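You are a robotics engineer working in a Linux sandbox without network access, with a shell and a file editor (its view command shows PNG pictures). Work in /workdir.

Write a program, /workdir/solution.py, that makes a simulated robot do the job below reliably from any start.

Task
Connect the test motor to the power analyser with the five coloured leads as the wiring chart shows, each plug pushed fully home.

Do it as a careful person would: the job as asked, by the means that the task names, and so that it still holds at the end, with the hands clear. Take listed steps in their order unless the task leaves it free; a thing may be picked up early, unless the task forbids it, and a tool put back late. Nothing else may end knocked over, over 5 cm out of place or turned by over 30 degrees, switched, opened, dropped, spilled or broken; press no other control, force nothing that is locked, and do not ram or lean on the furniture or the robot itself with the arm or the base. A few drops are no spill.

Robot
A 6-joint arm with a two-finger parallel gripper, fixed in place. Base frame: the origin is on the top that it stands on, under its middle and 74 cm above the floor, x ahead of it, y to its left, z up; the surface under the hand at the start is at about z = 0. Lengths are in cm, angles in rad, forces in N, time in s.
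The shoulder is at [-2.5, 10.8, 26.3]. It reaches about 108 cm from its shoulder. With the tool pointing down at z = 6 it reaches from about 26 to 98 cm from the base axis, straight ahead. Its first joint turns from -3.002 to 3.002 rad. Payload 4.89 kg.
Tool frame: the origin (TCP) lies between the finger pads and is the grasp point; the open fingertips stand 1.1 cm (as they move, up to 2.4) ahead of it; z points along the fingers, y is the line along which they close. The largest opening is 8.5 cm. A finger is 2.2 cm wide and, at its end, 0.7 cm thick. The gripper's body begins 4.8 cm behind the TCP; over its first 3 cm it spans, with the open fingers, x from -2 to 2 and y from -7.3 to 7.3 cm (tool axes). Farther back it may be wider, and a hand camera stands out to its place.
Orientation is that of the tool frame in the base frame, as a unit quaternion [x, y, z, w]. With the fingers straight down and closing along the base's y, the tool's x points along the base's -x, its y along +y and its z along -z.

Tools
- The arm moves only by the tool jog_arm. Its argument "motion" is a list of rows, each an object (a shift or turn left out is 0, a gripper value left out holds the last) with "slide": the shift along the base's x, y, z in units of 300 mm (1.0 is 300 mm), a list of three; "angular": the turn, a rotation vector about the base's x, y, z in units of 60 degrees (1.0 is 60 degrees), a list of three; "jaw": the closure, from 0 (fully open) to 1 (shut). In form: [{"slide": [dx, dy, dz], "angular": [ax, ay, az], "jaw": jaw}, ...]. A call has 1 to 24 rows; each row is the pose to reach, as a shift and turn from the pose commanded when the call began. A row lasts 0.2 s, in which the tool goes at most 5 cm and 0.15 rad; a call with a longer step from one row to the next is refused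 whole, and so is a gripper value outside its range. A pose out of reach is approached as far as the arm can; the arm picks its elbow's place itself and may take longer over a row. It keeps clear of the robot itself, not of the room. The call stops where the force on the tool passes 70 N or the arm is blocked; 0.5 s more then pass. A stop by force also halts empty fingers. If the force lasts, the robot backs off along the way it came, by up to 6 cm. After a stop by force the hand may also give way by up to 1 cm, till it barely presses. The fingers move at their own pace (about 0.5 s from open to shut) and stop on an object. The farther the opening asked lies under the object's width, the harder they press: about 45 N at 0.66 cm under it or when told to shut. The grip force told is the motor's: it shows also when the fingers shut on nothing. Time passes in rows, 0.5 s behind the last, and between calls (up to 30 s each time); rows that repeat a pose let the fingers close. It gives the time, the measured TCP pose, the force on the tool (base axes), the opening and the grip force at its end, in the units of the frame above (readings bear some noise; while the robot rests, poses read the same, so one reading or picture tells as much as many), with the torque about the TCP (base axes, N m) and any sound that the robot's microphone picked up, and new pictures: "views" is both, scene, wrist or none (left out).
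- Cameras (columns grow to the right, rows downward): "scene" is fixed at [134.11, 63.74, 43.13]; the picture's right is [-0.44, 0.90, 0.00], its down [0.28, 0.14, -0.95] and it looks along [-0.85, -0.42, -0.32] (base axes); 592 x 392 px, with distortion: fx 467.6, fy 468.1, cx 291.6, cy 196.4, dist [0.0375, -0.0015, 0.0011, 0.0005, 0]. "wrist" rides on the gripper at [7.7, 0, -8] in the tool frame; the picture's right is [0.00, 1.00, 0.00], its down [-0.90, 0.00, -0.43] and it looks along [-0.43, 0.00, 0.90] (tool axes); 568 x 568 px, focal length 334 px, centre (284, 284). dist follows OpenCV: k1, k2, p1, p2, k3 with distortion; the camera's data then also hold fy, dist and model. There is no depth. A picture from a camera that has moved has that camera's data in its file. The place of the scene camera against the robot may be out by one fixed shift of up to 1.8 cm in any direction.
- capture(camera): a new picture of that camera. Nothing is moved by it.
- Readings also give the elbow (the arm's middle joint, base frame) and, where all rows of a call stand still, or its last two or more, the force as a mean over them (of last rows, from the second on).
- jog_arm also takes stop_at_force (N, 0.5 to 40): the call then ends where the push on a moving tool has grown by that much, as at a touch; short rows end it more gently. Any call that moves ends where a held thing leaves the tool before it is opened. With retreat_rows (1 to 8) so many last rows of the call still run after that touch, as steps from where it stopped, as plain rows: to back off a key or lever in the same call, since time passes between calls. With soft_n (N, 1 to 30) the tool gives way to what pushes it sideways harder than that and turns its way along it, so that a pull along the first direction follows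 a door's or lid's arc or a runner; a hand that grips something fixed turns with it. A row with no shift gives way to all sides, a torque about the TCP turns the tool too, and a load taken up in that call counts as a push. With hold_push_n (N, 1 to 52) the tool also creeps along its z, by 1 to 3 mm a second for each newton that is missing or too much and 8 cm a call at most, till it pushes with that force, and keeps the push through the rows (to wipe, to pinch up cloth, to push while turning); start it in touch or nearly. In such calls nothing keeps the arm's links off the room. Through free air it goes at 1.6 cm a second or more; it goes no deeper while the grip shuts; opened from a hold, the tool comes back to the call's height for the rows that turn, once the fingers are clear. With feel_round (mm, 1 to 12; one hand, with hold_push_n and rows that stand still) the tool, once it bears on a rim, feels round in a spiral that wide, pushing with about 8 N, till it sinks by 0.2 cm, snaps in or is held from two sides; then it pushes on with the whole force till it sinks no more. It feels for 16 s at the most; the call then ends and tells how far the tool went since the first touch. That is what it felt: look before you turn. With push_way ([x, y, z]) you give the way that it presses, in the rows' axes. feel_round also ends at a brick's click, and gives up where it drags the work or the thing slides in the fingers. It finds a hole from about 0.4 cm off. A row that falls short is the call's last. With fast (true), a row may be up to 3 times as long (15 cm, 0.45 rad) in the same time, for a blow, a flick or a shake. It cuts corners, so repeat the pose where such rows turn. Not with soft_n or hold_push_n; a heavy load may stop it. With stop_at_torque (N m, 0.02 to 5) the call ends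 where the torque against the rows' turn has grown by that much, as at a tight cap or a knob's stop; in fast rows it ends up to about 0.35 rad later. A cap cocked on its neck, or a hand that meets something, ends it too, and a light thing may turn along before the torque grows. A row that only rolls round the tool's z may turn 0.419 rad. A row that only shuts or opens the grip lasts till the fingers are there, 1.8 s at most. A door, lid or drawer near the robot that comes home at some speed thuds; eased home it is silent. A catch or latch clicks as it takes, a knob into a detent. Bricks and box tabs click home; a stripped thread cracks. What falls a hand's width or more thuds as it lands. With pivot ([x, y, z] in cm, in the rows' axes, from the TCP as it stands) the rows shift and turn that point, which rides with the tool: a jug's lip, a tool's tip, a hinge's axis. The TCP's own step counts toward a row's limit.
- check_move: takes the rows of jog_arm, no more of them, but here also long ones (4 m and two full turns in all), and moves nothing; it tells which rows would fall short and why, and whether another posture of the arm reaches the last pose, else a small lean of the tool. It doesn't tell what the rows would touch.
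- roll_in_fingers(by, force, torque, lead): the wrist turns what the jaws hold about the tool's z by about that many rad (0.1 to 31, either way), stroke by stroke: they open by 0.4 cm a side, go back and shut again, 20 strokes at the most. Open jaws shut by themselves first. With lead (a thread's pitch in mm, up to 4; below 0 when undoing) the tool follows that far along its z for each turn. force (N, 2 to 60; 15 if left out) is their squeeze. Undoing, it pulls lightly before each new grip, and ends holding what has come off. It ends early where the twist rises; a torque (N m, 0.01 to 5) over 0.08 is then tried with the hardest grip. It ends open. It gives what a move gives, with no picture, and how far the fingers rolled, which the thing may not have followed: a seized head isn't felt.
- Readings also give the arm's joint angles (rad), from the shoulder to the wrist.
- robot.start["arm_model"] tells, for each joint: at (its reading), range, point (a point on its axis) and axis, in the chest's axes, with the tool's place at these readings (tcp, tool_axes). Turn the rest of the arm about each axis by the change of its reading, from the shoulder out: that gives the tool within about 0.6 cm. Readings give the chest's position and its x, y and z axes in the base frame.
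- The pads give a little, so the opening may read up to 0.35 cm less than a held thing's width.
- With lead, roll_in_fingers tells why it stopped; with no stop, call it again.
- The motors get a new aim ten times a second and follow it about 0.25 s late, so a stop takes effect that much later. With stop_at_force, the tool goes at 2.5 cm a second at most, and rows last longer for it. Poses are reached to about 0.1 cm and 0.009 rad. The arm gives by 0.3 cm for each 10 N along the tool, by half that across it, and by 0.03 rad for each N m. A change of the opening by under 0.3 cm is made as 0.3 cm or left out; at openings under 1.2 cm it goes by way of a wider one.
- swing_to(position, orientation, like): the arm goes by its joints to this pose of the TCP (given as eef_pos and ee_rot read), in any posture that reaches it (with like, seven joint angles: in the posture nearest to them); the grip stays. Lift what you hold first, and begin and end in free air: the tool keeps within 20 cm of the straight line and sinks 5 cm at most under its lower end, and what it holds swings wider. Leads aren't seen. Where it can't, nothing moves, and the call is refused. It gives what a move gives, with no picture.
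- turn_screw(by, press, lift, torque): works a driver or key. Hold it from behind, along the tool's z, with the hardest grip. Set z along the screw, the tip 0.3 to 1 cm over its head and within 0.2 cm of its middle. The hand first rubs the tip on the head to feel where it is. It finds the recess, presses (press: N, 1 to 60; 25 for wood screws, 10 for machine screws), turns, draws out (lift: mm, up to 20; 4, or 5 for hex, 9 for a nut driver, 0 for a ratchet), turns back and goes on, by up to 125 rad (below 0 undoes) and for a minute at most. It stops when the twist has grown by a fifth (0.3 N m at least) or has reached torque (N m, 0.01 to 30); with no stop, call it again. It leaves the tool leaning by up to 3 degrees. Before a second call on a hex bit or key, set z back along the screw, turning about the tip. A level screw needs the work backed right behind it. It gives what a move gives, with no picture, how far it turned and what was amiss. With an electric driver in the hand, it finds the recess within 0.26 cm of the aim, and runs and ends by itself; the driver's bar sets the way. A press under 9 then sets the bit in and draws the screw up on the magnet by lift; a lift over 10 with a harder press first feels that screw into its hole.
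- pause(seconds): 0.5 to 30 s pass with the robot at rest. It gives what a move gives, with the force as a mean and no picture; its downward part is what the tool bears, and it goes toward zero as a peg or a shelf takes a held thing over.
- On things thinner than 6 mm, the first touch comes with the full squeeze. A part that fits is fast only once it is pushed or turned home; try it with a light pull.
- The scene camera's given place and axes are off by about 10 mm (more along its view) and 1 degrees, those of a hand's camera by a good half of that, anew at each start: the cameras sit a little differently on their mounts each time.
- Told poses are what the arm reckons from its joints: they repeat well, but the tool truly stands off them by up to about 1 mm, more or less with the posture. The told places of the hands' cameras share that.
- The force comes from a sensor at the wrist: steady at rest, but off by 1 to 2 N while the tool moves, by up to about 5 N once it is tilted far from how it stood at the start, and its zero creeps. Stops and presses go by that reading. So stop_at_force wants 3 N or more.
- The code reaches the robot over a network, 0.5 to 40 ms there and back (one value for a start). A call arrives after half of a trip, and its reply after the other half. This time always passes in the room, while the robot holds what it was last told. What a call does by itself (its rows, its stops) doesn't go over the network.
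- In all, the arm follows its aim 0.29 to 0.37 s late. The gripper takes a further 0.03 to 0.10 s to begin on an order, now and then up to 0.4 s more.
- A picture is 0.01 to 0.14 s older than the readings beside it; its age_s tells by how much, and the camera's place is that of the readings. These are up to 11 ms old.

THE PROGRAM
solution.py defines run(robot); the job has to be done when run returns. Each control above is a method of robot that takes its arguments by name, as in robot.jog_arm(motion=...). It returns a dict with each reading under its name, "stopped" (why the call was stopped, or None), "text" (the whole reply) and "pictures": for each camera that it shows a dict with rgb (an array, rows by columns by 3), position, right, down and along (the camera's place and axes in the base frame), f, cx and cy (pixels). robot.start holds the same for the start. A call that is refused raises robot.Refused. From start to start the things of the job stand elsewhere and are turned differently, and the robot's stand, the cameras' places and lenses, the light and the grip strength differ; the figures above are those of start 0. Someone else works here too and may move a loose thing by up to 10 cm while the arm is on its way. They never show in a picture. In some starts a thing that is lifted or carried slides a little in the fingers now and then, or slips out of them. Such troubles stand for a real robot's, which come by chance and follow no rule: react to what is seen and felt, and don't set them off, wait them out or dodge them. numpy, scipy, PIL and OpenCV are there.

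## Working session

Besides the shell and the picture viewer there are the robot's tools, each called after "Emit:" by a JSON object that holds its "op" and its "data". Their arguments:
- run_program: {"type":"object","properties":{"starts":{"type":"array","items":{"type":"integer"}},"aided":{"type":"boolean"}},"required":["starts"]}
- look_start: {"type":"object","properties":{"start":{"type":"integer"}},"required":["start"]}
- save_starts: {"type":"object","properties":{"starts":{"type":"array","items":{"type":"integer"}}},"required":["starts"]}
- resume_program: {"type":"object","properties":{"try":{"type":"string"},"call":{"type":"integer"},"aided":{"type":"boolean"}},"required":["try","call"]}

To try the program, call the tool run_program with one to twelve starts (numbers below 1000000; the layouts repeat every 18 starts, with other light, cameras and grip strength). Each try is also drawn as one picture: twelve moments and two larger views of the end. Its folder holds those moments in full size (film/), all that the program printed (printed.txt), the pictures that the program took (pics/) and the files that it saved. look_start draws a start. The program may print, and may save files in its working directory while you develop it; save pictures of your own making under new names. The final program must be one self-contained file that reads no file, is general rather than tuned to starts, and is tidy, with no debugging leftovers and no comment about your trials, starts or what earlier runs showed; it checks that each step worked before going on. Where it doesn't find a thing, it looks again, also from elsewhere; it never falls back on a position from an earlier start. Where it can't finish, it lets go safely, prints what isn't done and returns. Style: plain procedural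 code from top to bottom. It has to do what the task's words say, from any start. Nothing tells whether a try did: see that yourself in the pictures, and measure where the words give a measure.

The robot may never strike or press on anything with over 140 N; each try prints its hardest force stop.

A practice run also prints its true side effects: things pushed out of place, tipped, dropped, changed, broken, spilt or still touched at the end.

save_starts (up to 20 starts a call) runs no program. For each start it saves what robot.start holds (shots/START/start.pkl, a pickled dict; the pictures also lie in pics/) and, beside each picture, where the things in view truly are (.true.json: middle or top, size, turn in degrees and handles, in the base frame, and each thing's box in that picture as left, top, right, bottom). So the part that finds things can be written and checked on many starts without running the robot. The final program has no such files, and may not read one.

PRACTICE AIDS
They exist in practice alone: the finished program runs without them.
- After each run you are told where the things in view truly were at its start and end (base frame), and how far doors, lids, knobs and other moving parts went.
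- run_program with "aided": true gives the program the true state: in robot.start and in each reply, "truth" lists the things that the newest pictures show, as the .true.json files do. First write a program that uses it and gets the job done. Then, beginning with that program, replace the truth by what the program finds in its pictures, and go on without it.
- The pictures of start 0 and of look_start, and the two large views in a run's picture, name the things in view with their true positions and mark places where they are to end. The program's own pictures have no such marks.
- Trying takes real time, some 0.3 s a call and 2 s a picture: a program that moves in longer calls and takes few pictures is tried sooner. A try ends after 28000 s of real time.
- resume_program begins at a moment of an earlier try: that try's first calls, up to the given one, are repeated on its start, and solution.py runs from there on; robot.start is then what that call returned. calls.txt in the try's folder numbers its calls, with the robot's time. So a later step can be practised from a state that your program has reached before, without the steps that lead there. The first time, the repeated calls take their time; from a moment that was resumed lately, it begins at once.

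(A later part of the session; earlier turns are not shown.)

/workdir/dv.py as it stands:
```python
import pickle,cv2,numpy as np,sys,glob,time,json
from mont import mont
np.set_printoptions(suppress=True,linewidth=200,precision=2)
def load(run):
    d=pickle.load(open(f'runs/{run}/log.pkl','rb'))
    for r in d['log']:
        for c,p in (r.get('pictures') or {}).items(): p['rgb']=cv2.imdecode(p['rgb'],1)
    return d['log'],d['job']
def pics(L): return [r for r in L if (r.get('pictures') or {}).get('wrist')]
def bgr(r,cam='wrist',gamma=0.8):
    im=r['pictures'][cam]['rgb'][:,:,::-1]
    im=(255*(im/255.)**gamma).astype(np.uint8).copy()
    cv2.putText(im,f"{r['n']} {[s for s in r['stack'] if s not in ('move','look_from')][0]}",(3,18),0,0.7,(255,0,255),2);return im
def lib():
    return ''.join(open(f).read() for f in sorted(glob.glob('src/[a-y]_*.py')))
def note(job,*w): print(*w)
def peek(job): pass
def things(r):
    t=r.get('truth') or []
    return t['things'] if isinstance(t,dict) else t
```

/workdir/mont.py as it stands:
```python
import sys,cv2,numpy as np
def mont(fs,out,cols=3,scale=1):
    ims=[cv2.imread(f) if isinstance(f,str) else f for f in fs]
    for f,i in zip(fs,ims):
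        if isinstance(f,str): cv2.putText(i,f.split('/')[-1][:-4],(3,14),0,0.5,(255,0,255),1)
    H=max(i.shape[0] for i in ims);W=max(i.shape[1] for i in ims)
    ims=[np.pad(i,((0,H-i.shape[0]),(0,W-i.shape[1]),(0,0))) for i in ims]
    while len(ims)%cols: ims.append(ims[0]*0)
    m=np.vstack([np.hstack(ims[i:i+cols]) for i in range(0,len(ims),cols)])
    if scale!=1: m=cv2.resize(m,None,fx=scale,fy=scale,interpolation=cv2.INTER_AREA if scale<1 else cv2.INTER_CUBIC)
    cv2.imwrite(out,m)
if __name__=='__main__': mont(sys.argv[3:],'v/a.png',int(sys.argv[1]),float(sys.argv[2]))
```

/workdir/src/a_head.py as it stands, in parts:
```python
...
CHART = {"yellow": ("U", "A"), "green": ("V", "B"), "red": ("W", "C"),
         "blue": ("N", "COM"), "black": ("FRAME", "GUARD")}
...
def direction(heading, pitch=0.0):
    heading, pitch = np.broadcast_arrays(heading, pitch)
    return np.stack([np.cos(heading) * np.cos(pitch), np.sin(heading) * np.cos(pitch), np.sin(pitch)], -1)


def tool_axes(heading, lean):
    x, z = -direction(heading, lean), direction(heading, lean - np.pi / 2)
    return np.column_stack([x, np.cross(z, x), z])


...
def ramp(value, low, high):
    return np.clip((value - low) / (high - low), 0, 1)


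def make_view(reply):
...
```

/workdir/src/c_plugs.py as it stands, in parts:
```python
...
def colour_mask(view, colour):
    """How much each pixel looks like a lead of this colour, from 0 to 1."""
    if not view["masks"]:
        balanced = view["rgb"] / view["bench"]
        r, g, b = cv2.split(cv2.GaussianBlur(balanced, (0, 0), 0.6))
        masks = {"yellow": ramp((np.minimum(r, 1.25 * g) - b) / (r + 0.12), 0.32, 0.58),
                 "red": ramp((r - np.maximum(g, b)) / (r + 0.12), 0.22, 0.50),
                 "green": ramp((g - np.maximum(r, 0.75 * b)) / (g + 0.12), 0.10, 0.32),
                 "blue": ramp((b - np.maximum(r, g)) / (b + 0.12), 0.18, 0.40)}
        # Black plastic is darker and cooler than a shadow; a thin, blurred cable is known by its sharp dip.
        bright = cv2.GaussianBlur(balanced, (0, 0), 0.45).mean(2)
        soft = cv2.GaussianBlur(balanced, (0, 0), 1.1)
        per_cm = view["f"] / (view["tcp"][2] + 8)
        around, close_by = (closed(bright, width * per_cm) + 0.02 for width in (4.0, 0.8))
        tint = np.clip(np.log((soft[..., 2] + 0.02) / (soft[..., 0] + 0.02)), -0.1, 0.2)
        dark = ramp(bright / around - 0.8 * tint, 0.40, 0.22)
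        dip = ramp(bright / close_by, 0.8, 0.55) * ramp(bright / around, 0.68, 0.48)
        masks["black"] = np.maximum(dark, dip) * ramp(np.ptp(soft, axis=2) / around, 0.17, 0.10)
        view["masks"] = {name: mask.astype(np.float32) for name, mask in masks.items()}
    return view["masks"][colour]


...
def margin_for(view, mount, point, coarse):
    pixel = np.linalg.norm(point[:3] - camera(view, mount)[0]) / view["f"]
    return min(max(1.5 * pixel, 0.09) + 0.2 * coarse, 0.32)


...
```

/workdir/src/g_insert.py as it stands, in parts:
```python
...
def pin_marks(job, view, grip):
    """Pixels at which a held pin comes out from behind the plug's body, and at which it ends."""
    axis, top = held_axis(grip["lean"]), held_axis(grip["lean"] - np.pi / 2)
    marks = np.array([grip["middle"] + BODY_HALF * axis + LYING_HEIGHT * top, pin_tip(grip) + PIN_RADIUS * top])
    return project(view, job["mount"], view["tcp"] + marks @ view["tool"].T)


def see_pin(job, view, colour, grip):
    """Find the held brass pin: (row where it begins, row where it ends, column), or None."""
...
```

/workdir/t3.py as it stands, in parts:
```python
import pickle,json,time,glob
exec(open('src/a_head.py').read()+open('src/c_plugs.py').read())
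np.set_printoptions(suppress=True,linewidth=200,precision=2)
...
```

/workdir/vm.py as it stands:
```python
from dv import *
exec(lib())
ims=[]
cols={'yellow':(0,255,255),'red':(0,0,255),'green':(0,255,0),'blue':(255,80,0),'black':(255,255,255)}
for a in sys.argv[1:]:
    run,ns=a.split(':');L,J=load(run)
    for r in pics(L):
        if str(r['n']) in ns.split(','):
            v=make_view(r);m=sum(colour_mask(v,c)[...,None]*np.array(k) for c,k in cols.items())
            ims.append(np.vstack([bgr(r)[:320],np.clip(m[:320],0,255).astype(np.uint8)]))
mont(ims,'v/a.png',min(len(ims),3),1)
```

View /workdir/v/a.png

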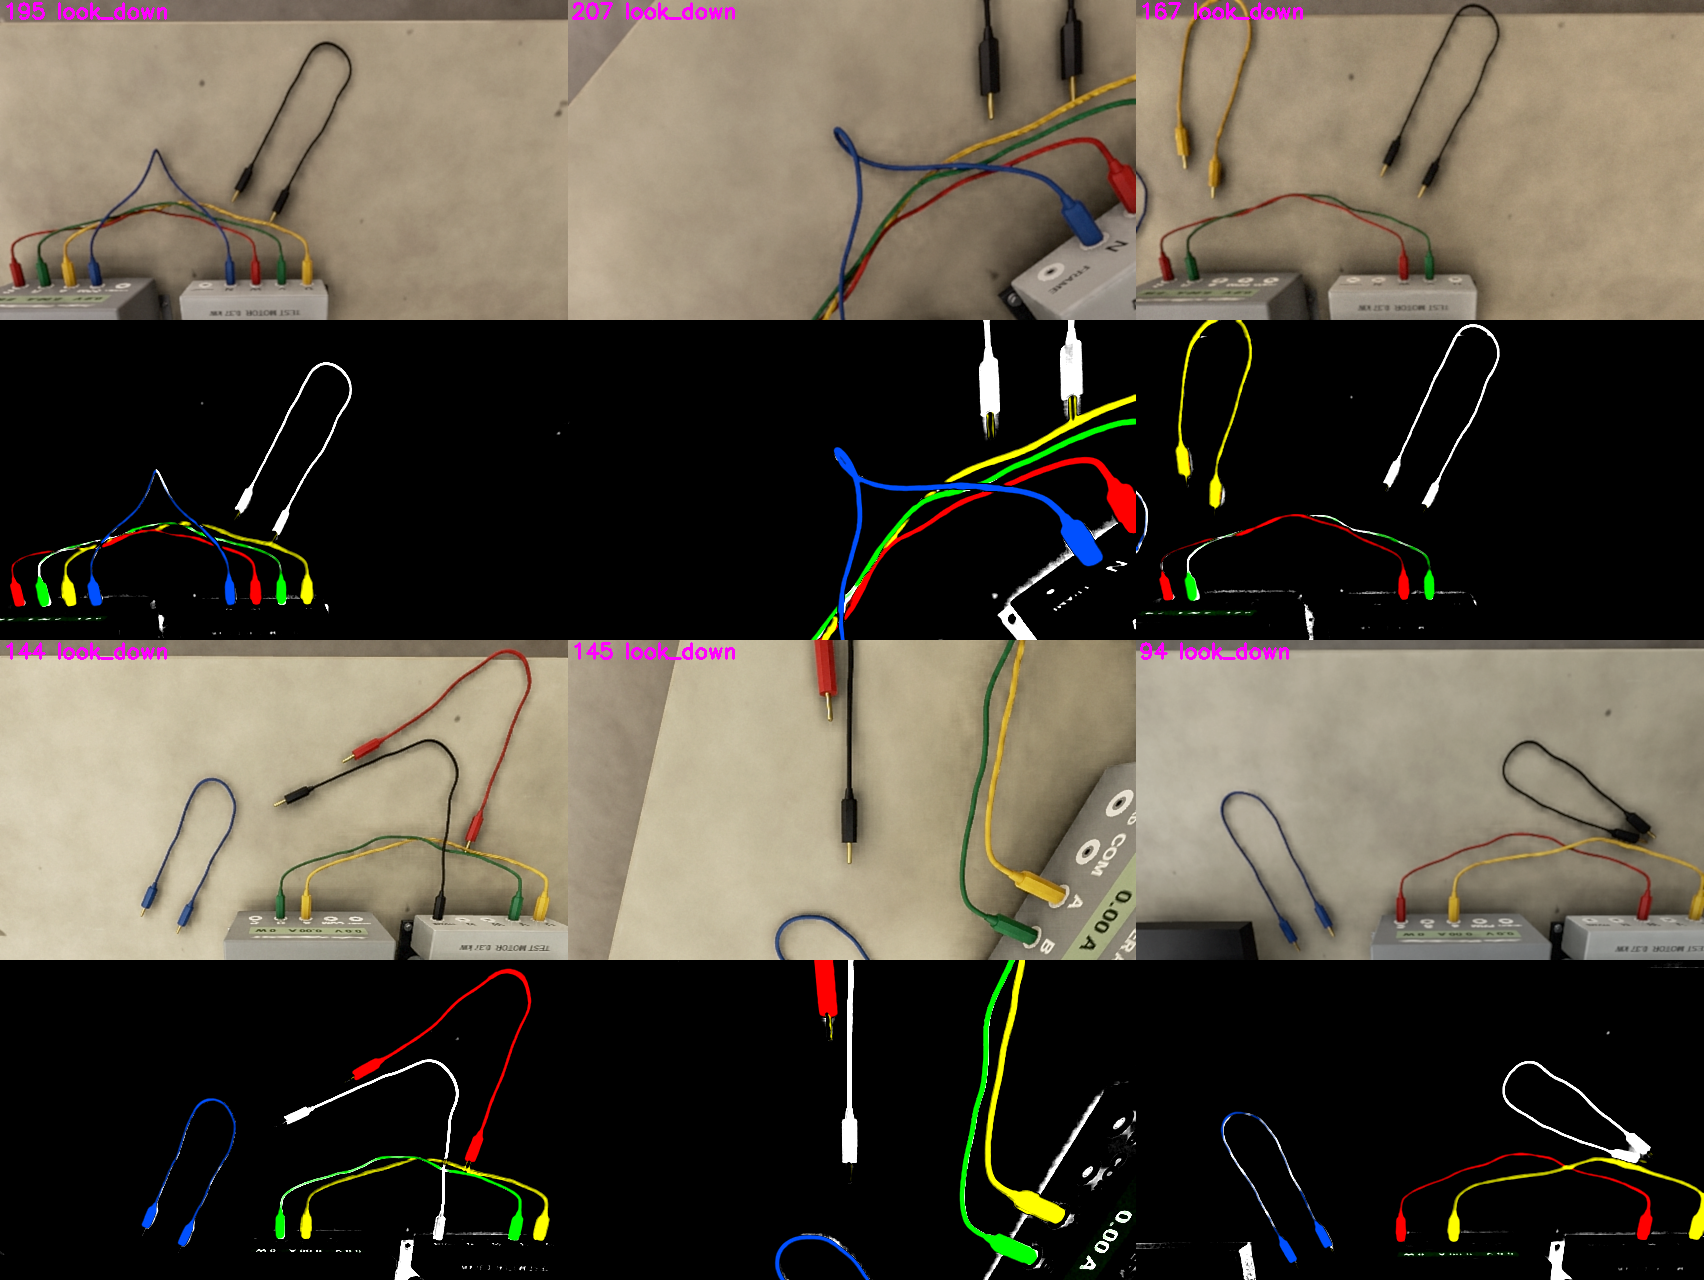

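```bash
cd /workdir && python3 - <<'E'
s=open('src/c_plugs.py').read()
a=s.index("        dark = ramp(bright");b=s.index('        view["masks"] = {name')
s=s[:a]+'''        far = ramp(per_cm, 11, 8)
        dark = ramp(bright / around - 0.8 * tint - 0.05 * far, 0.32, 0.16)
        dip = far * ramp(bright / close_by, 0.8, 0.55) * ramp(bright / around, 0.68, 0.48)
        chroma = np.maximum(np.ptp(soft, axis=2), 1.6 * (soft[..., 1:].max(2) - soft[..., 0])) / around
        masks["black"] = np.maximum(dark, dip) * ramp(chroma, 0.17, 0.10)
'''+s[b:]
open('src/c_plugs.py','w').write(s)
E
python3 ev_plugs.py 1 black '008*' ; python3 vm.py 008_start5:195,316 008_start7:167 008_start9:104 008_start15:131,133
```

```text
black far 335 score [0.   0.64 0.81 0.88] err [0.1  0.25] pin 0.95 
   low [('8/15', 132, 0.0), ('8/9', 104, 0.0), ('8/9', 105, 0.0), ('8/9', 121, 0.0), ('8/9', 122, 0.0)] 
   false 0 [('8/9', 66, 0.59, [-3.0, -3.0], 0), ('8/9', 274, 0.58, [-3.0, -3.0], 1), ('8/0', 204, 0.57, [3.0, -3.0], 0), ('8/15', 153, 0.56, [-4.0, 21.0], 0)]
black close 83 score [0.   0.39 0.68 0.76] err [0.09 0.21] pin 0.96 
   low [('8/15', 133, 0.0), ('8/9', 123, 0.0), ('8/5', 94, 0.61), ('8/5', 316, 0.64)] 
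   false 1 [('8/0', 37, 0.71, [3.0, -3.0], 0), ('8/5', 37, 0.58, [3.0, -3.0], 0)]
```

View /workdir/v/a.png

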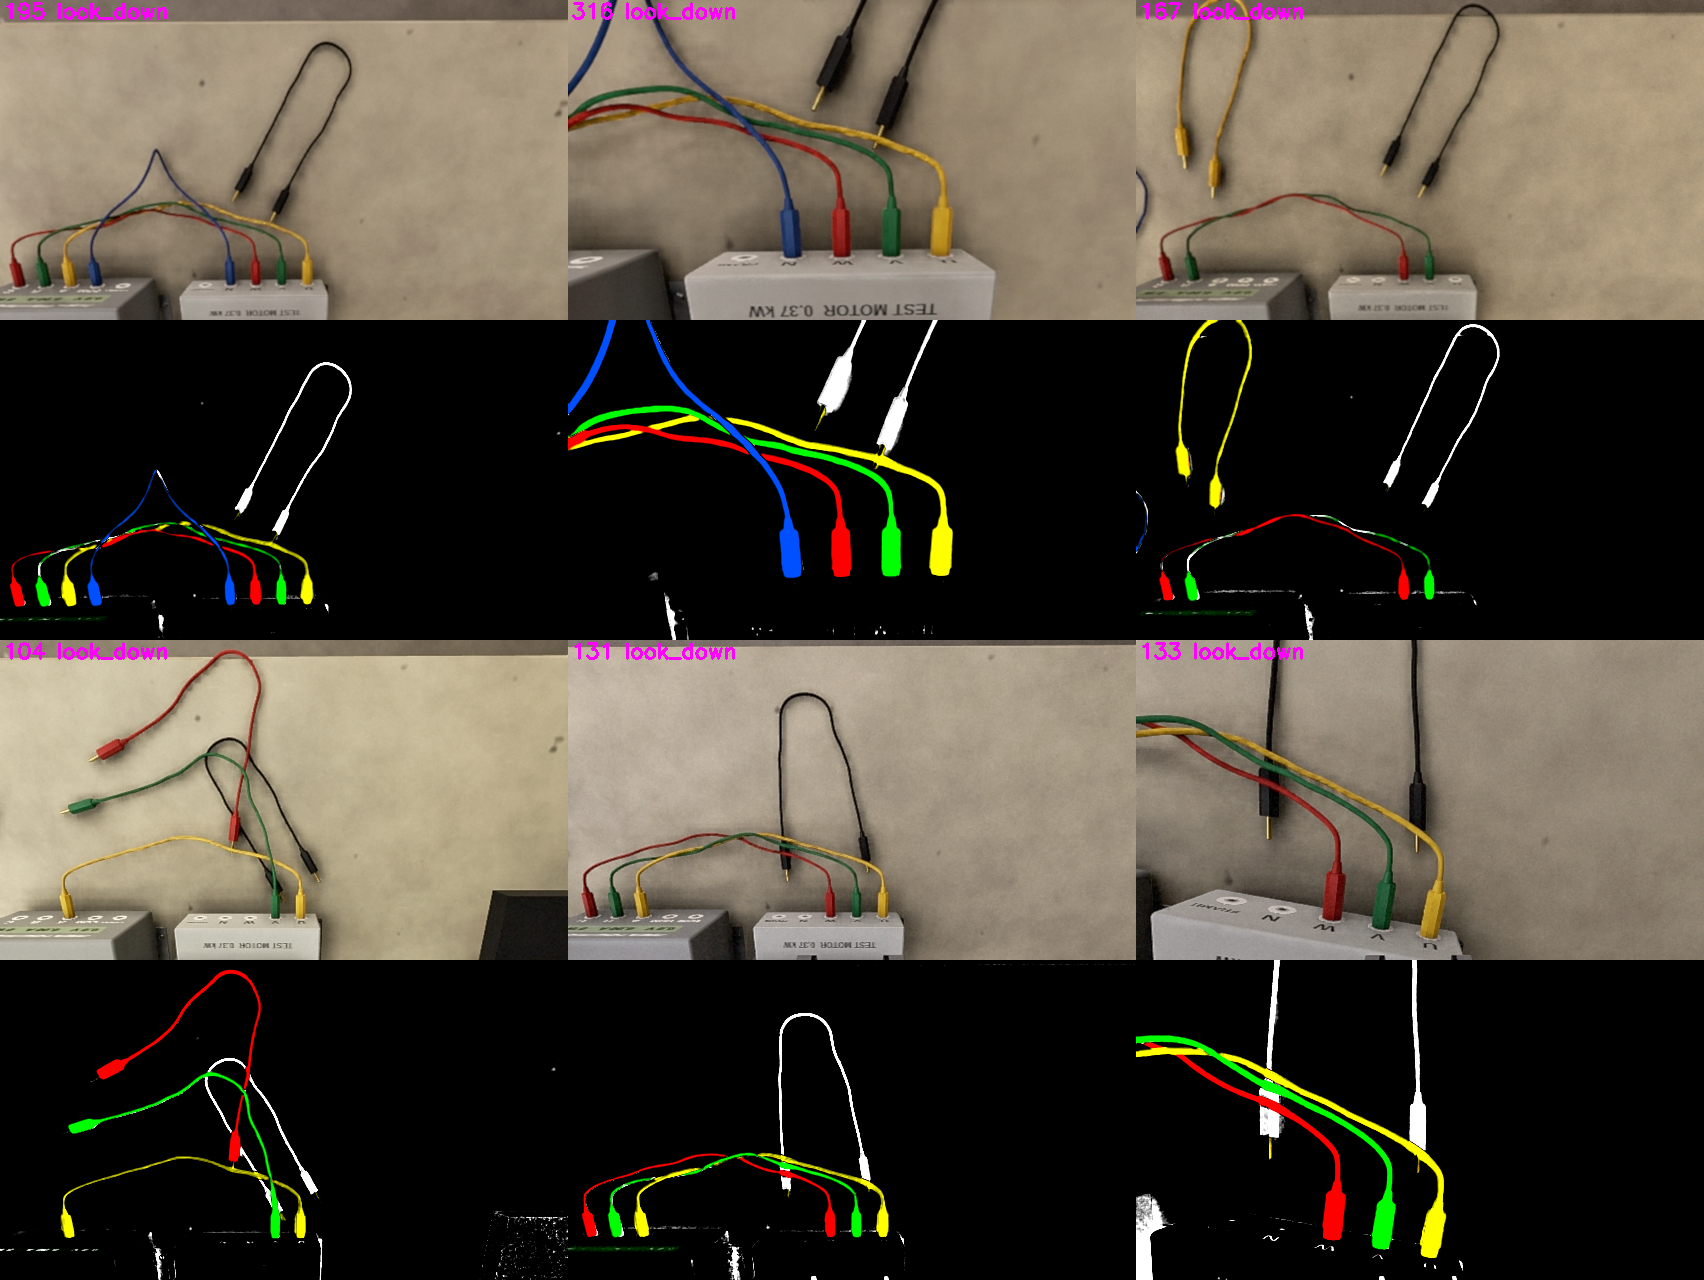

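```bash
cd /workdir && sed -i 's/dark = ramp(bright \/ around - 0.8 \* tint - 0.05 \* far, 0.32, 0.16)/dark = ramp(bright \/ around - 0.8 * tint - 0.02 * far, 0.36, 0.2)/; s/min(max(1.5 \* pixel, 0.09)/min(max(1.6 * pixel, 0.15)/; s/masks\["black"\] = np.maximum(dark, dip) \* ramp(chroma, 0.17, 0.10)/masks["black"] = np.maximum(dark, dip) * ramp(chroma + 0.06 * far, 0.23, 0.16)/' src/c_plugs.py && python3 ev_plugs.py 1 black '008*'; cat > ev_pin.py <<'E'
from dv import *
exec(lib())
ims=[];out=[]
runs=[d.split('/')[1] for p in sys.argv[1:] for d in sorted(glob.glob('runs/'+p))]
for run in runs:
    L,J=load(run);job=dict(J)
    for r in pics(L):
        if 'insert' in r['stack'] and 1.1<r['width']<1.5:
            v=make_view(r);pl=[x for x in things(r) if 'plug' in x['name']]
            x=min(pl,key=lambda x:np.linalg.norm(np.array(x['centre'])-v['tcp']+[0,0,2]))
            colour=x['name'].split()[0]
            lean=np.arcsin(v['tool'][:,2]@direction(job['heading']))
            grip={'middle':np.array([0.93,0,-2.05])@tool_axes(0,0.3),'lean':0.3,'doubt':1}
            seen=see_pin(job,v,colour,grip);m=pin_marks(job,v,grip)
            c=m[1].astype(int);im=cv2.resize(bgr(r)[c[1]-40:c[1]+25,c[0]-20:c[0]+21],None,fx=3,fy=3,interpolation=cv2.INTER_CUBIC)
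            if seen:
                for y in seen[:2]:
                    yy=int((y-c[1]+40.5)*3);cv2.line(im,(0,yy),(30,yy),(255,0,255),1)
                out.append((colour,seen[0]-m[0][1],seen[1]-m[1][1],seen[2]-m[1][0],x.get('tilt')))
            cv2.putText(im,f"{run.split('start')[1]}:{r['n']} t{x.get('tilt')}",(2,10),0,0.4,(255,255,255),1)
            ims.append((colour,im))
for c in CHART:
    a=np.array([o[1:4] for o in out if o[0]==c]);print(c,len(a),'median',np.median(a,0),'mad',1.48*np.median(abs(a-np.median(a,0)),0),'len',np.median(a[:,1]-a[:,0]).round(2),(1.48*np.median(abs(a[:,1]-a[:,0]-np.median(a[:,1]-a[:,0])))).round(2))
ims.sort(key=lambda i:i[0]);mont([i[1] for i in ims][:90],'v/a.png',15,1)
E
python3 ev_pin.py '008*'
```

```text
black far 335 score [0.   0.65 0.82 0.9 ] err [0.11 0.25] pin 0.96 
   low [('8/15', 132, 0.0), ('8/9', 104, 0.0), ('8/9', 105, 0.0), ('8/9', 121, 0.0), ('8/9', 122, 0.0)] 
   false 1 [('8/9', 197, 0.61, [-3.0, -3.0], 0), ('8/5', 114, 0.59, [3.0, -3.0], 0), ('8/9', 66, 0.59, [-3.0, -3.0], 0), ('8/0', 204, 0.59, [3.0, -3.0], 0)]
black close 83 score [0.   0.43 0.76 0.88] err [0.09 0.21] pin 0.96 
   low [('8/15', 133, 0.0), ('8/9', 123, 0.0)] 
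   false 2 [('8/0', 37, 0.76, [3.0, -3.0], 1), ('8/5', 37, 0.64, [3.0, -3.0], 0), ('8/17', 37, 0.6, [3.0, -3.0], 0)]
yellow 18 median [-1.56 -1.25  0.75] mad [3.37 2.96 1.85] len 0.18 1.86
green 12 median [-2.32 -1.75  0.5 ] mad [1.49 1.48 0.74] len 0.57 0.72
red 17 median [-1.33 -1.75  0.  ] mad [0.74 0.74 0.74] len -0.42 0.41
blue 15 median [-0.83 -2.25  0.  ] mad [1.07 1.48 0.74] len -0.94 1.46
black 8 median [-2.41 -1.    0.75] mad [3.12 4.44 0.37] len 0.9 1.12
```

View /workdir/v/a.png

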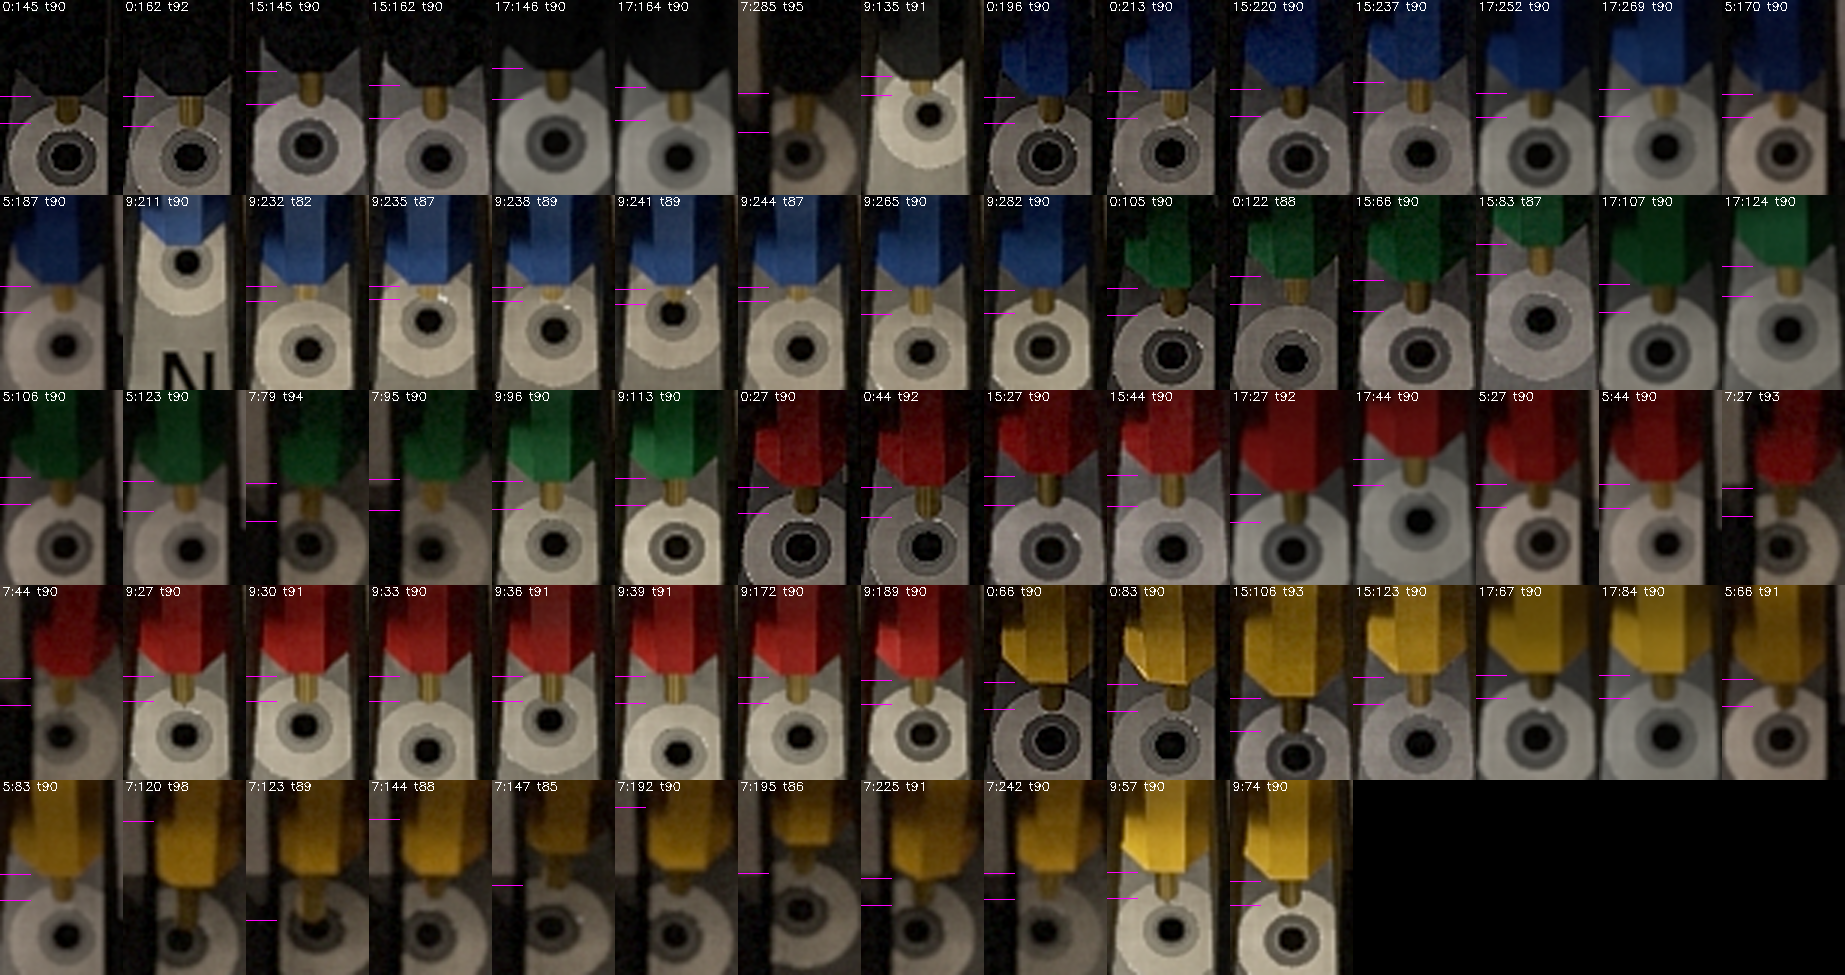

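```bash
cd /workdir && ls && wc -l src/* && cat src/a_head.py src/b_move.py src/c_plugs.py
```

```text
__pycache__
base.py
build.sh
dv.py
e1.py
ev_pin.py
ev_plugs.py
geo.py
mont.py
nt.sh
pics
rng.sh
runs
shots
solution.py
src
src_old
start0
t1.py
t2.py
t3.py
t4.py
t5.py
t6.py
t7.py
v
vm.py
  103 src/a_head.py
   97 src/b_move.py
  112 src/c_plugs.py
  139 src/d_panels.py
  113 src/e_bench.py
   27 src/e_main.py
   65 src/f_grip.py
  114 src/g_insert.py
  148 src/h_carry.py
   73 src/m_main.py
   37 src/z_dev.py
 1028 total
"""Wire the test motor to the power analyser with the five coloured leads.

Lengths are in cm, angles in rad.  A hand pose is [x, y, z, heading, lean]: the TCP, the
direction in which a held pin points, and how far the fingers lean that way from straight
down.  A plug pose is [x, y, z, heading, pitch] of the middle of its body.
"""
import cv2
import numpy as np
from scipy.optimize import least_squares
from scipy.spatial.transform import Rotation

# The wiring chart, and the socket labels from left to right as one faces each panel.
CHART = {"yellow": ("U", "A"), "green": ("V", "B"), "red": ("W", "C"),
         "blue": ("N", "COM"), "black": ("FRAME", "GUARD")}
MOTOR_LABELS = ("U", "V", "W", "N", "FRAME")
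ANALYSER_LABELS = ("GUARD", "COM", "A", "B", "C")

SOCKET_PITCH, SOCKET_HEIGHT = 3.6, 4.57
BODY_HALF, BODY_RADIUS, PIN_LENGTH, PIN_RADIUS, LYING_HEIGHT = 1.7, 0.67, 1.6, 0.2, 0.65
CAMERA_IN_TOOL = np.array([7.7, 0.0, -8.0])
CAMERA_AXES_IN_TOOL = np.array([[0, -0.9026, -0.4305], [1, 0, 0], [0, -0.4305, 0.9026]])
LEAN, OPENING, FINGER_END = 0.3, 2.4, 2.4
HAND_LENGTH, WRIST_LINK, WRIST_OFFSET, WRIST_RANGE = 24.2, 10.0, 12.7, 2.92
NEAREST_WRIST, FARTHEST_WRIST = 29.5, 79.5
HANG_HEIGHT, HANG_LEAN, TRAVEL_HEIGHT = 53.0, 0.8, 19.0

# The hand's outline as boxes in the tool frame: x from, x to, half width, z from, z to.
HAND_BOXES = ((-1.1, 1.1, 2.6, -1.5, 2.4), (-1.7, 1.7, 4.8, -4.5, -1.5), (-2.2, 2.2, 7.0, -10, -4.5),
              (-6, -4, 2.5, -13, -8.3), (-4.3, 4.3, 4.3, -22, -10), (5, 10.8, 4.0, -13, -8.3))
HAND_POINTS = np.array([[x, y, z] for x0, x1, half, z0, z1 in HAND_BOXES for x in np.linspace(x0, x1, 4)
                        for y in np.linspace(-half, half, 7) for z in np.linspace(z0, z1, 4)])
UP = np.array([0.0, 0.0, 1.0])


# ---------------------------------------------------------------- geometry

def wrap(angle):
    return (angle + np.pi) % (2 * np.pi) - np.pi


def unit(v):
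    return v / np.maximum(np.linalg.norm(v, axis=-1, keepdims=True), 1e-9)


def direction(heading, pitch=0.0):
    heading, pitch = np.broadcast_arrays(heading, pitch)
    return np.stack([np.cos(heading) * np.cos(pitch), np.sin(heading) * np.cos(pitch), np.sin(pitch)], -1)


def tool_axes(heading, lean):
    x, z = -direction(heading, lean), direction(heading, lean - np.pi / 2)
    return np.column_stack([x, np.cross(z, x), z])


def camera(view, mount):
    """Place and axes of the hand camera, corrected by the calibrated mount."""
    place = view["tcp"] + view["tool"] @ (CAMERA_IN_TOOL + mount[:3])
    return place, view["tool"] @ CAMERA_AXES_IN_TOOL @ Rotation.from_rotvec(mount[3:]).as_matrix()


def project(view, mount, points):
    place, axes = camera(view, mount)
    local = (points - place) @ axes
    return local[..., :2] / np.maximum(local[..., 2:], 0.1) * view["f"] + view["centre"]


def on_level(view, mount, pixels, height):
    """Where the rays through these pixels meet a level plane."""
    place, axes = camera(view, mount)
    flat = (np.asarray(pixels, float) - view["centre"]) / view["f"]
    rays = np.concatenate([flat, np.ones_like(flat[..., :1])], -1) @ axes.T
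    return place + rays * ((height - place[2]) / np.minimum(rays[..., 2:], -1e-3))


def sample(image, pixels):
    grid = pixels.reshape(-1, pixels.shape[-2], 2).astype(np.float32)
    return cv2.remap(image, grid[..., 0], grid[..., 1], cv2.INTER_LINEAR).reshape(pixels.shape[:-1] + image.shape[2:])


def peaks(image, size, least):
    """Pixels of the local maxima, strongest first."""
    rows, cols = np.nonzero((image >= cv2.dilate(image, np.ones((size, size)))) & (image > least))
    return np.column_stack([cols, rows])[np.argsort(-image[rows, cols])]


def ramp(value, low, high):
    return np.clip((value - low) / (high - low), 0, 1)


def make_view(reply):
    picture = reply["pictures"]["wrist"]
    axes = np.column_stack([picture["right"], picture["down"], picture["along"]])
    rgb = picture["rgb"].astype(np.float32)
    rows, cols = np.indices(rgb.shape[:2])
    gap = max(reply["width"] / 2 - 0.8, 0) * picture["f"] / 12
    clear = (rows < 308) | ((np.abs(cols - picture["cx"]) < gap) & (rows < 510))
    # The bench is the warmest large surface in sight.
    pixels = cv2.blur(rgb, (9, 9))[:308:6, ::6].reshape(-1, 3) + 1
    order = np.argsort(pixels[:, 2] / pixels[:, 0])
    bench = np.median(pixels[order[len(order) // 8:len(order) // 2]], 0)
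    return {"rgb": rgb, "grey": rgb.mean(2), "bench": bench, "clear": clear.astype(np.float32), "masks": {},
            "f": picture["f"], "centre": np.array([picture["cx"], picture["cy"]]), "tcp": np.array(reply["eef_pos"], float),
            "tool": Rotation.from_matrix(axes @ CAMERA_AXES_IN_TOOL.T).as_matrix()}


# ---------------------------------------------------------------- moving

def wrist_centre(job, pose):
    """The middle of the wrist as seen from the shoulder, and the angle of the arm's first joint."""
    centre = pose[:3] - HAND_LENGTH * direction(pose[3], pose[4] - np.pi / 2) - job["shoulder"]
    return centre, np.arctan2(centre[1], centre[0]) - np.arcsin(min(WRIST_OFFSET / np.hypot(*centre[:2]), 1))


def wrist_heading(job, pose):
    """The pose's heading, give or take whole turns, as the wrist can take it."""
    turn = wrist_centre(job, pose)[1]
    return turn + np.clip(wrap(pose[3] - turn), -WRIST_RANGE, WRIST_RANGE)


def reach_error(job, pose):
    """How far a hand pose lies beyond the arm's reach (above 0) or too near its base (below 0)."""
    centre, turn = wrist_centre(job, pose)
    side = direction(turn + np.pi / 2)
    link = unit(np.cross(direction(pose[3], pose[4] - np.pi / 2), side))
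    stretch = np.linalg.norm(centre - WRIST_OFFSET * side - WRIST_LINK * link)
    return max(stretch - FARTHEST_WRIST, 0) + min(np.hypot(*centre[:2]) - NEAREST_WRIST, 0)


def into_reach(job, pose):
    pose = np.array(pose, float)
    for _ in range(6):
        pose[:2] -= 1.1 * reach_error(job, pose) * unit(pose[:2] - job["shoulder"][:2])
    return pose


def facing_pose(point, heading, back, height, lean):
    return np.array([*(point - back * direction(heading))[:2], height, heading, lean])


def raised(pose, height):
    return np.array([*pose[:2], height, *pose[3:]])


def take_reading(job, reply):
    axes = Rotation.from_quat(reply["ee_rot"]).as_matrix()
    near = reply["joint angles"][0] - reply["joint angles"][-1]
    heading = near + wrap(np.arctan2(-axes[0, 1], axes[1, 1]) - near)
    job["reply"], job["axes"] = reply, axes
    job["pose"] = np.array([*reply["eef_pos"], heading, np.arcsin(axes[:, 2] @ direction(heading))])


def plan_path(job, poses, step, gentle):
    """One hand pose for each row of motion; a gentle path speeds up and slows down smoothly."""
    path, last = [], job["pose"]
    for pose in poses:
        pose = np.array(pose, float)
        pose[3] = wrist_heading(job, pose)
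        change = pose - last
        rows = int(np.ceil(max(np.linalg.norm(change[:3]) / step, np.hypot(*change[3:]) / 0.125, 1)))
        shares = np.arange(1, rows + 1) / rows
        if gentle:
            shares = (1 - np.cos(np.linspace(0, np.pi, max(int(1.6 * rows) + 2, 17))[1:])) / 2
        path += [last + change * share for share in shares]
        last = pose
    return path


def move(job, poses, opening=None, settle=0, step=4.2, gentle=False, **options):
    """Go through the hand poses in straight lines; tells whether the hand got there."""
    path = plan_path(job, poses, step, gentle)
    path += path[-1:] * settle
    views = options.pop("views", "none")
    while path:
        rows = [np.concatenate([(p[:3] - job["pose"][:3]) / 30,
                                Rotation.from_matrix(tool_axes(*p[3:]) @ job["axes"].T).as_rotvec() * 3 / np.pi])
                for p in path[:24]]
        parts = int(np.ceil(max(np.linalg.norm(rows[0][:3]) / 0.165, np.linalg.norm(rows[0][3:]) / 0.142, 1)))
        rows = rows[:25 - parts]
        goal, path = path[len(rows) - 1], path[len(rows):]
        motion = [{"slide": row[:3].tolist(), "angular": row[3:].tolist()}
                  for row in [rows[0] * i / parts for i in range(1, parts)] + rows]
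        if opening is not None:
            motion[0]["jaw"] = float(1 - opening / 8.5)
        take_reading(job, job["robot"].jog_arm(motion=motion, views="none" if path else views, **options))
        if job["reply"]["stopped"] or np.linalg.norm(goal[:3] - job["pose"][:3]) > 2.5:
            return False
    return True


def look_from(job, *poses, opening=None):
    move(job, poses, opening=opening, settle=2, views="wrist")
    pictures = job["reply"].get("pictures") or job["robot"].capture(camera="wrist")["pictures"]
    return make_view({**job["reply"], "pictures": pictures})


def look_down(job, point, heading, height):
    """A picture from over a point on the bench, going there above the devices."""
    pose = into_reach(job, facing_pose(point, heading, -6.6, height, -0.13))
    rise = [into_reach(job, raised(job["pose"], TRAVEL_HEIGHT))] if job["pose"][2] < TRAVEL_HEIGHT - 1 else []
    return look_from(job, *rise, pose, opening=OPENING)

# ---------------------------------------------------------------- seeing plugs

def closed(image, width):
    """The image with all dark marks narrower than this filled in."""
    size = int(width) | 1
    return cv2.morphologyEx(cv2.GaussianBlur(image, (0, 0), 1.0), cv2.MORPH_CLOSE, np.ones((size, size)))


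def colour_mask(view, colour):
    """How much each pixel looks like a lead of this colour, from 0 to 1."""
    if not view["masks"]:
        balanced = view["rgb"] / view["bench"]
        r, g, b = cv2.split(cv2.GaussianBlur(balanced, (0, 0), 0.6))
        masks = {"yellow": ramp((np.minimum(r, 1.25 * g) - b) / (r + 0.12), 0.32, 0.58),
                 "red": ramp((r - np.maximum(g, b)) / (r + 0.12), 0.22, 0.50),
                 "green": ramp((g - np.maximum(r, 0.75 * b)) / (g + 0.12), 0.10, 0.32),
                 "blue": ramp((b - np.maximum(r, g)) / (b + 0.12), 0.18, 0.40)}
        # Black plastic is darker and cooler than a shadow; a thin, blurred cable is known by its sharp dip.
        bright = cv2.GaussianBlur(balanced, (0, 0), 0.45).mean(2)
        soft = cv2.GaussianBlur(balanced, (0, 0), 1.1)
        per_cm = view["f"] / (view["tcp"][2] + 8)
        around, close_by = (closed(bright, width * per_cm) + 0.02 for width in (4.0, 0.8))
        tint = np.clip(np.log((soft[..., 2] + 0.02) / (soft[..., 0] + 0.02)), -0.1, 0.2)
        far = ramp(per_cm, 11, 8)
        dark = ramp(bright / around - 0.8 * tint - 0.02 * far, 0.36, 0.2)
        dip = far * ramp(bright / close_by, 0.8, 0.55) * ramp(bright / around, 0.68, 0.48)
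        chroma = np.maximum(np.ptp(soft, axis=2), 1.6 * (soft[..., 1:].max(2) - soft[..., 0])) / around
        masks["black"] = np.maximum(dark, dip) * ramp(chroma + 0.06 * far, 0.23, 0.16)
        view["masks"] = {name: mask.astype(np.float32) for name, mask in masks.items()}
    return view["masks"][colour]


def outline(poses, place, margin):
    """Points just inside and just outside each plug's silhouette: [poses, points, 3] twice."""
    axis = direction(poses[:, 3], poses[:, 4])[:, None]
    sight = unit(poses[:, None, :3] - place)
    side = unit(np.cross(axis, sight))
    facing = np.sum(axis * sight, -1, keepdims=True)
    onward = np.cross(axis, side) * np.where(facing >= 0, 1, -1)
    marks = [(t, s * BODY_RADIUS, 0, 0, s) for t in np.linspace(-1.5, 1.5, 8) for s in (-1, 1)]
    marks += [(-BODY_HALF - t, s * (0.45 - 0.15 * t), 0, 0, s) for t in (0.55, 0.85) for s in (-1, 1)]
    marks += [(BODY_HALF, s * BODY_RADIUS * c, BODY_RADIUS * np.sqrt(1 - c * c), 1, 0)
              for c in (0.45, 0.6, 0.75) for s in (-1, 1)]
    marks += [(-BODY_HALF, s * BODY_RADIUS * c, -BODY_RADIUS * np.sqrt(1 - c * c), -1, 0)
              for c in (0.8, 0.9) for s in (-1, 1)]
    along, across, round_, out_along, out_across = np.array(marks).T[:, None, :, None]
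    edge = poses[:, None, :3] + along * axis + across * side + round_ * onward
    normal = out_along * unit(axis - facing * sight) + out_across * side
    return edge - margin * normal, edge + margin * normal


def plug_score(view, mount, colour, poses, margin):
    """How well plugs at these poses explain the picture, from about 0 to 1."""
    mask = colour_mask(view, colour)
    place = camera(view, mount)[0]
    inner, outer = (project(view, mount, p) for p in outline(poses, place, margin))
    axis = direction(poses[:, 3], poses[:, 4])[:, None]
    spine = project(view, mount, poses[:, None, :3] + np.linspace(-2.9, 1.4, 10)[:, None] * axis)
    pin = project(view, mount, poses[:, None, :3] + np.array([[2.7], [2.9], [3.1]]) * axis)
    edges = np.mean((sample(mask, inner) - sample(mask, outer)) * sample(view["clear"], inner), 1)
    filled = np.mean(sample(mask, spine) * sample(view["clear"], spine), 1)
    ended = 1 - np.mean(sample(mask, pin), 1) * (colour != "yellow")
    return 0.7 * edges + 0.3 * filled * (0.5 + 0.5 * ended)


def climb(score, start, spread, rounds=10, crowd=160):
    """Cross-entropy search; score(candidates, share of the way still to go) is maximised."""
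    rng = np.random.default_rng(0)
    best, spread = np.array(start, float), np.array(spread, float)
    noise = rng.normal(size=(crowd, len(best))) * spread
    for i in range(rounds):
        tried = best + noise
        elite = tried[np.argsort(-score(tried, 1 - i / (rounds - 1)))[:crowd // 8]]
        noise = rng.normal(size=(crowd, len(elite))) @ (elite - 0.7 * elite.mean(0) - 0.3 * best) * 1.15 / np.sqrt(len(elite))
        best = elite.mean(0)
    return best, score(best[None], 0.0)[0]


def margin_for(view, mount, point, coarse):
    pixel = np.linalg.norm(point[:3] - camera(view, mount)[0]) / view["f"]
    return min(max(1.6 * pixel, 0.15) + 0.2 * coarse, 0.32)


def find_plugs(view, mount, colour, height=LYING_HEIGHT):
    """All level plugs of one colour in a picture, as (score, pose), best first."""
    mask = colour_mask(view, colour) * view["clear"]
    scale = view["f"] / max(camera(view, mount)[0][2] - height, 8) * 0.8
    blobs = cv2.GaussianBlur(mask, (0, 0), 0.45 * scale) - cv2.GaussianBlur(mask, (0, 0), 1.5 * scale)
    turns, shifts = np.meshgrid(np.radians(np.arange(0, 360, 10)), np.linspace(-1.6, 1.6, 9))
    found = []
    for pixel in peaks(blobs, int(1.2 * scale) | 1, 0.15)[:40]:
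        point = on_level(view, mount, pixel, height)
        if np.linalg.norm(point - view["tcp"]) > 100 or any(np.linalg.norm(point - p[:3]) < 0.8 for _, p in found):
            continue
        poses = np.column_stack([point + shifts.reshape(-1, 1) * direction(turns.ravel()), turns.ravel(), 0 * turns.ravel()])
        scores = plug_score(view, mount, colour, poses, 0.32)
        if scores.max() < 0.4:
            continue
        first = poses[scores.argmax()]
        for start in (first, first + [0, 0, 0, np.pi, 0]):
            pose, score = climb(lambda p, coarse: plug_score(view, mount, colour, p, margin_for(view, mount, point, coarse)),
                                start, [0.25, 0.25, 0, 0.1, 0], rounds=7, crowd=80)
            found.append((score, pose))
    kept = []
    for score, pose in sorted(found, key=lambda f: -f[0]):
        offsets = [pose[:3] - p[:3] for _, p in kept]
        if score > 0.45 and all(np.linalg.norm(np.cross(d, direction(p[3]))) > 1.0 or np.linalg.norm(d) > 3.0
                                for d, (_, p) in zip(offsets, kept)):
            kept.append((score, pose))
    return kept
```

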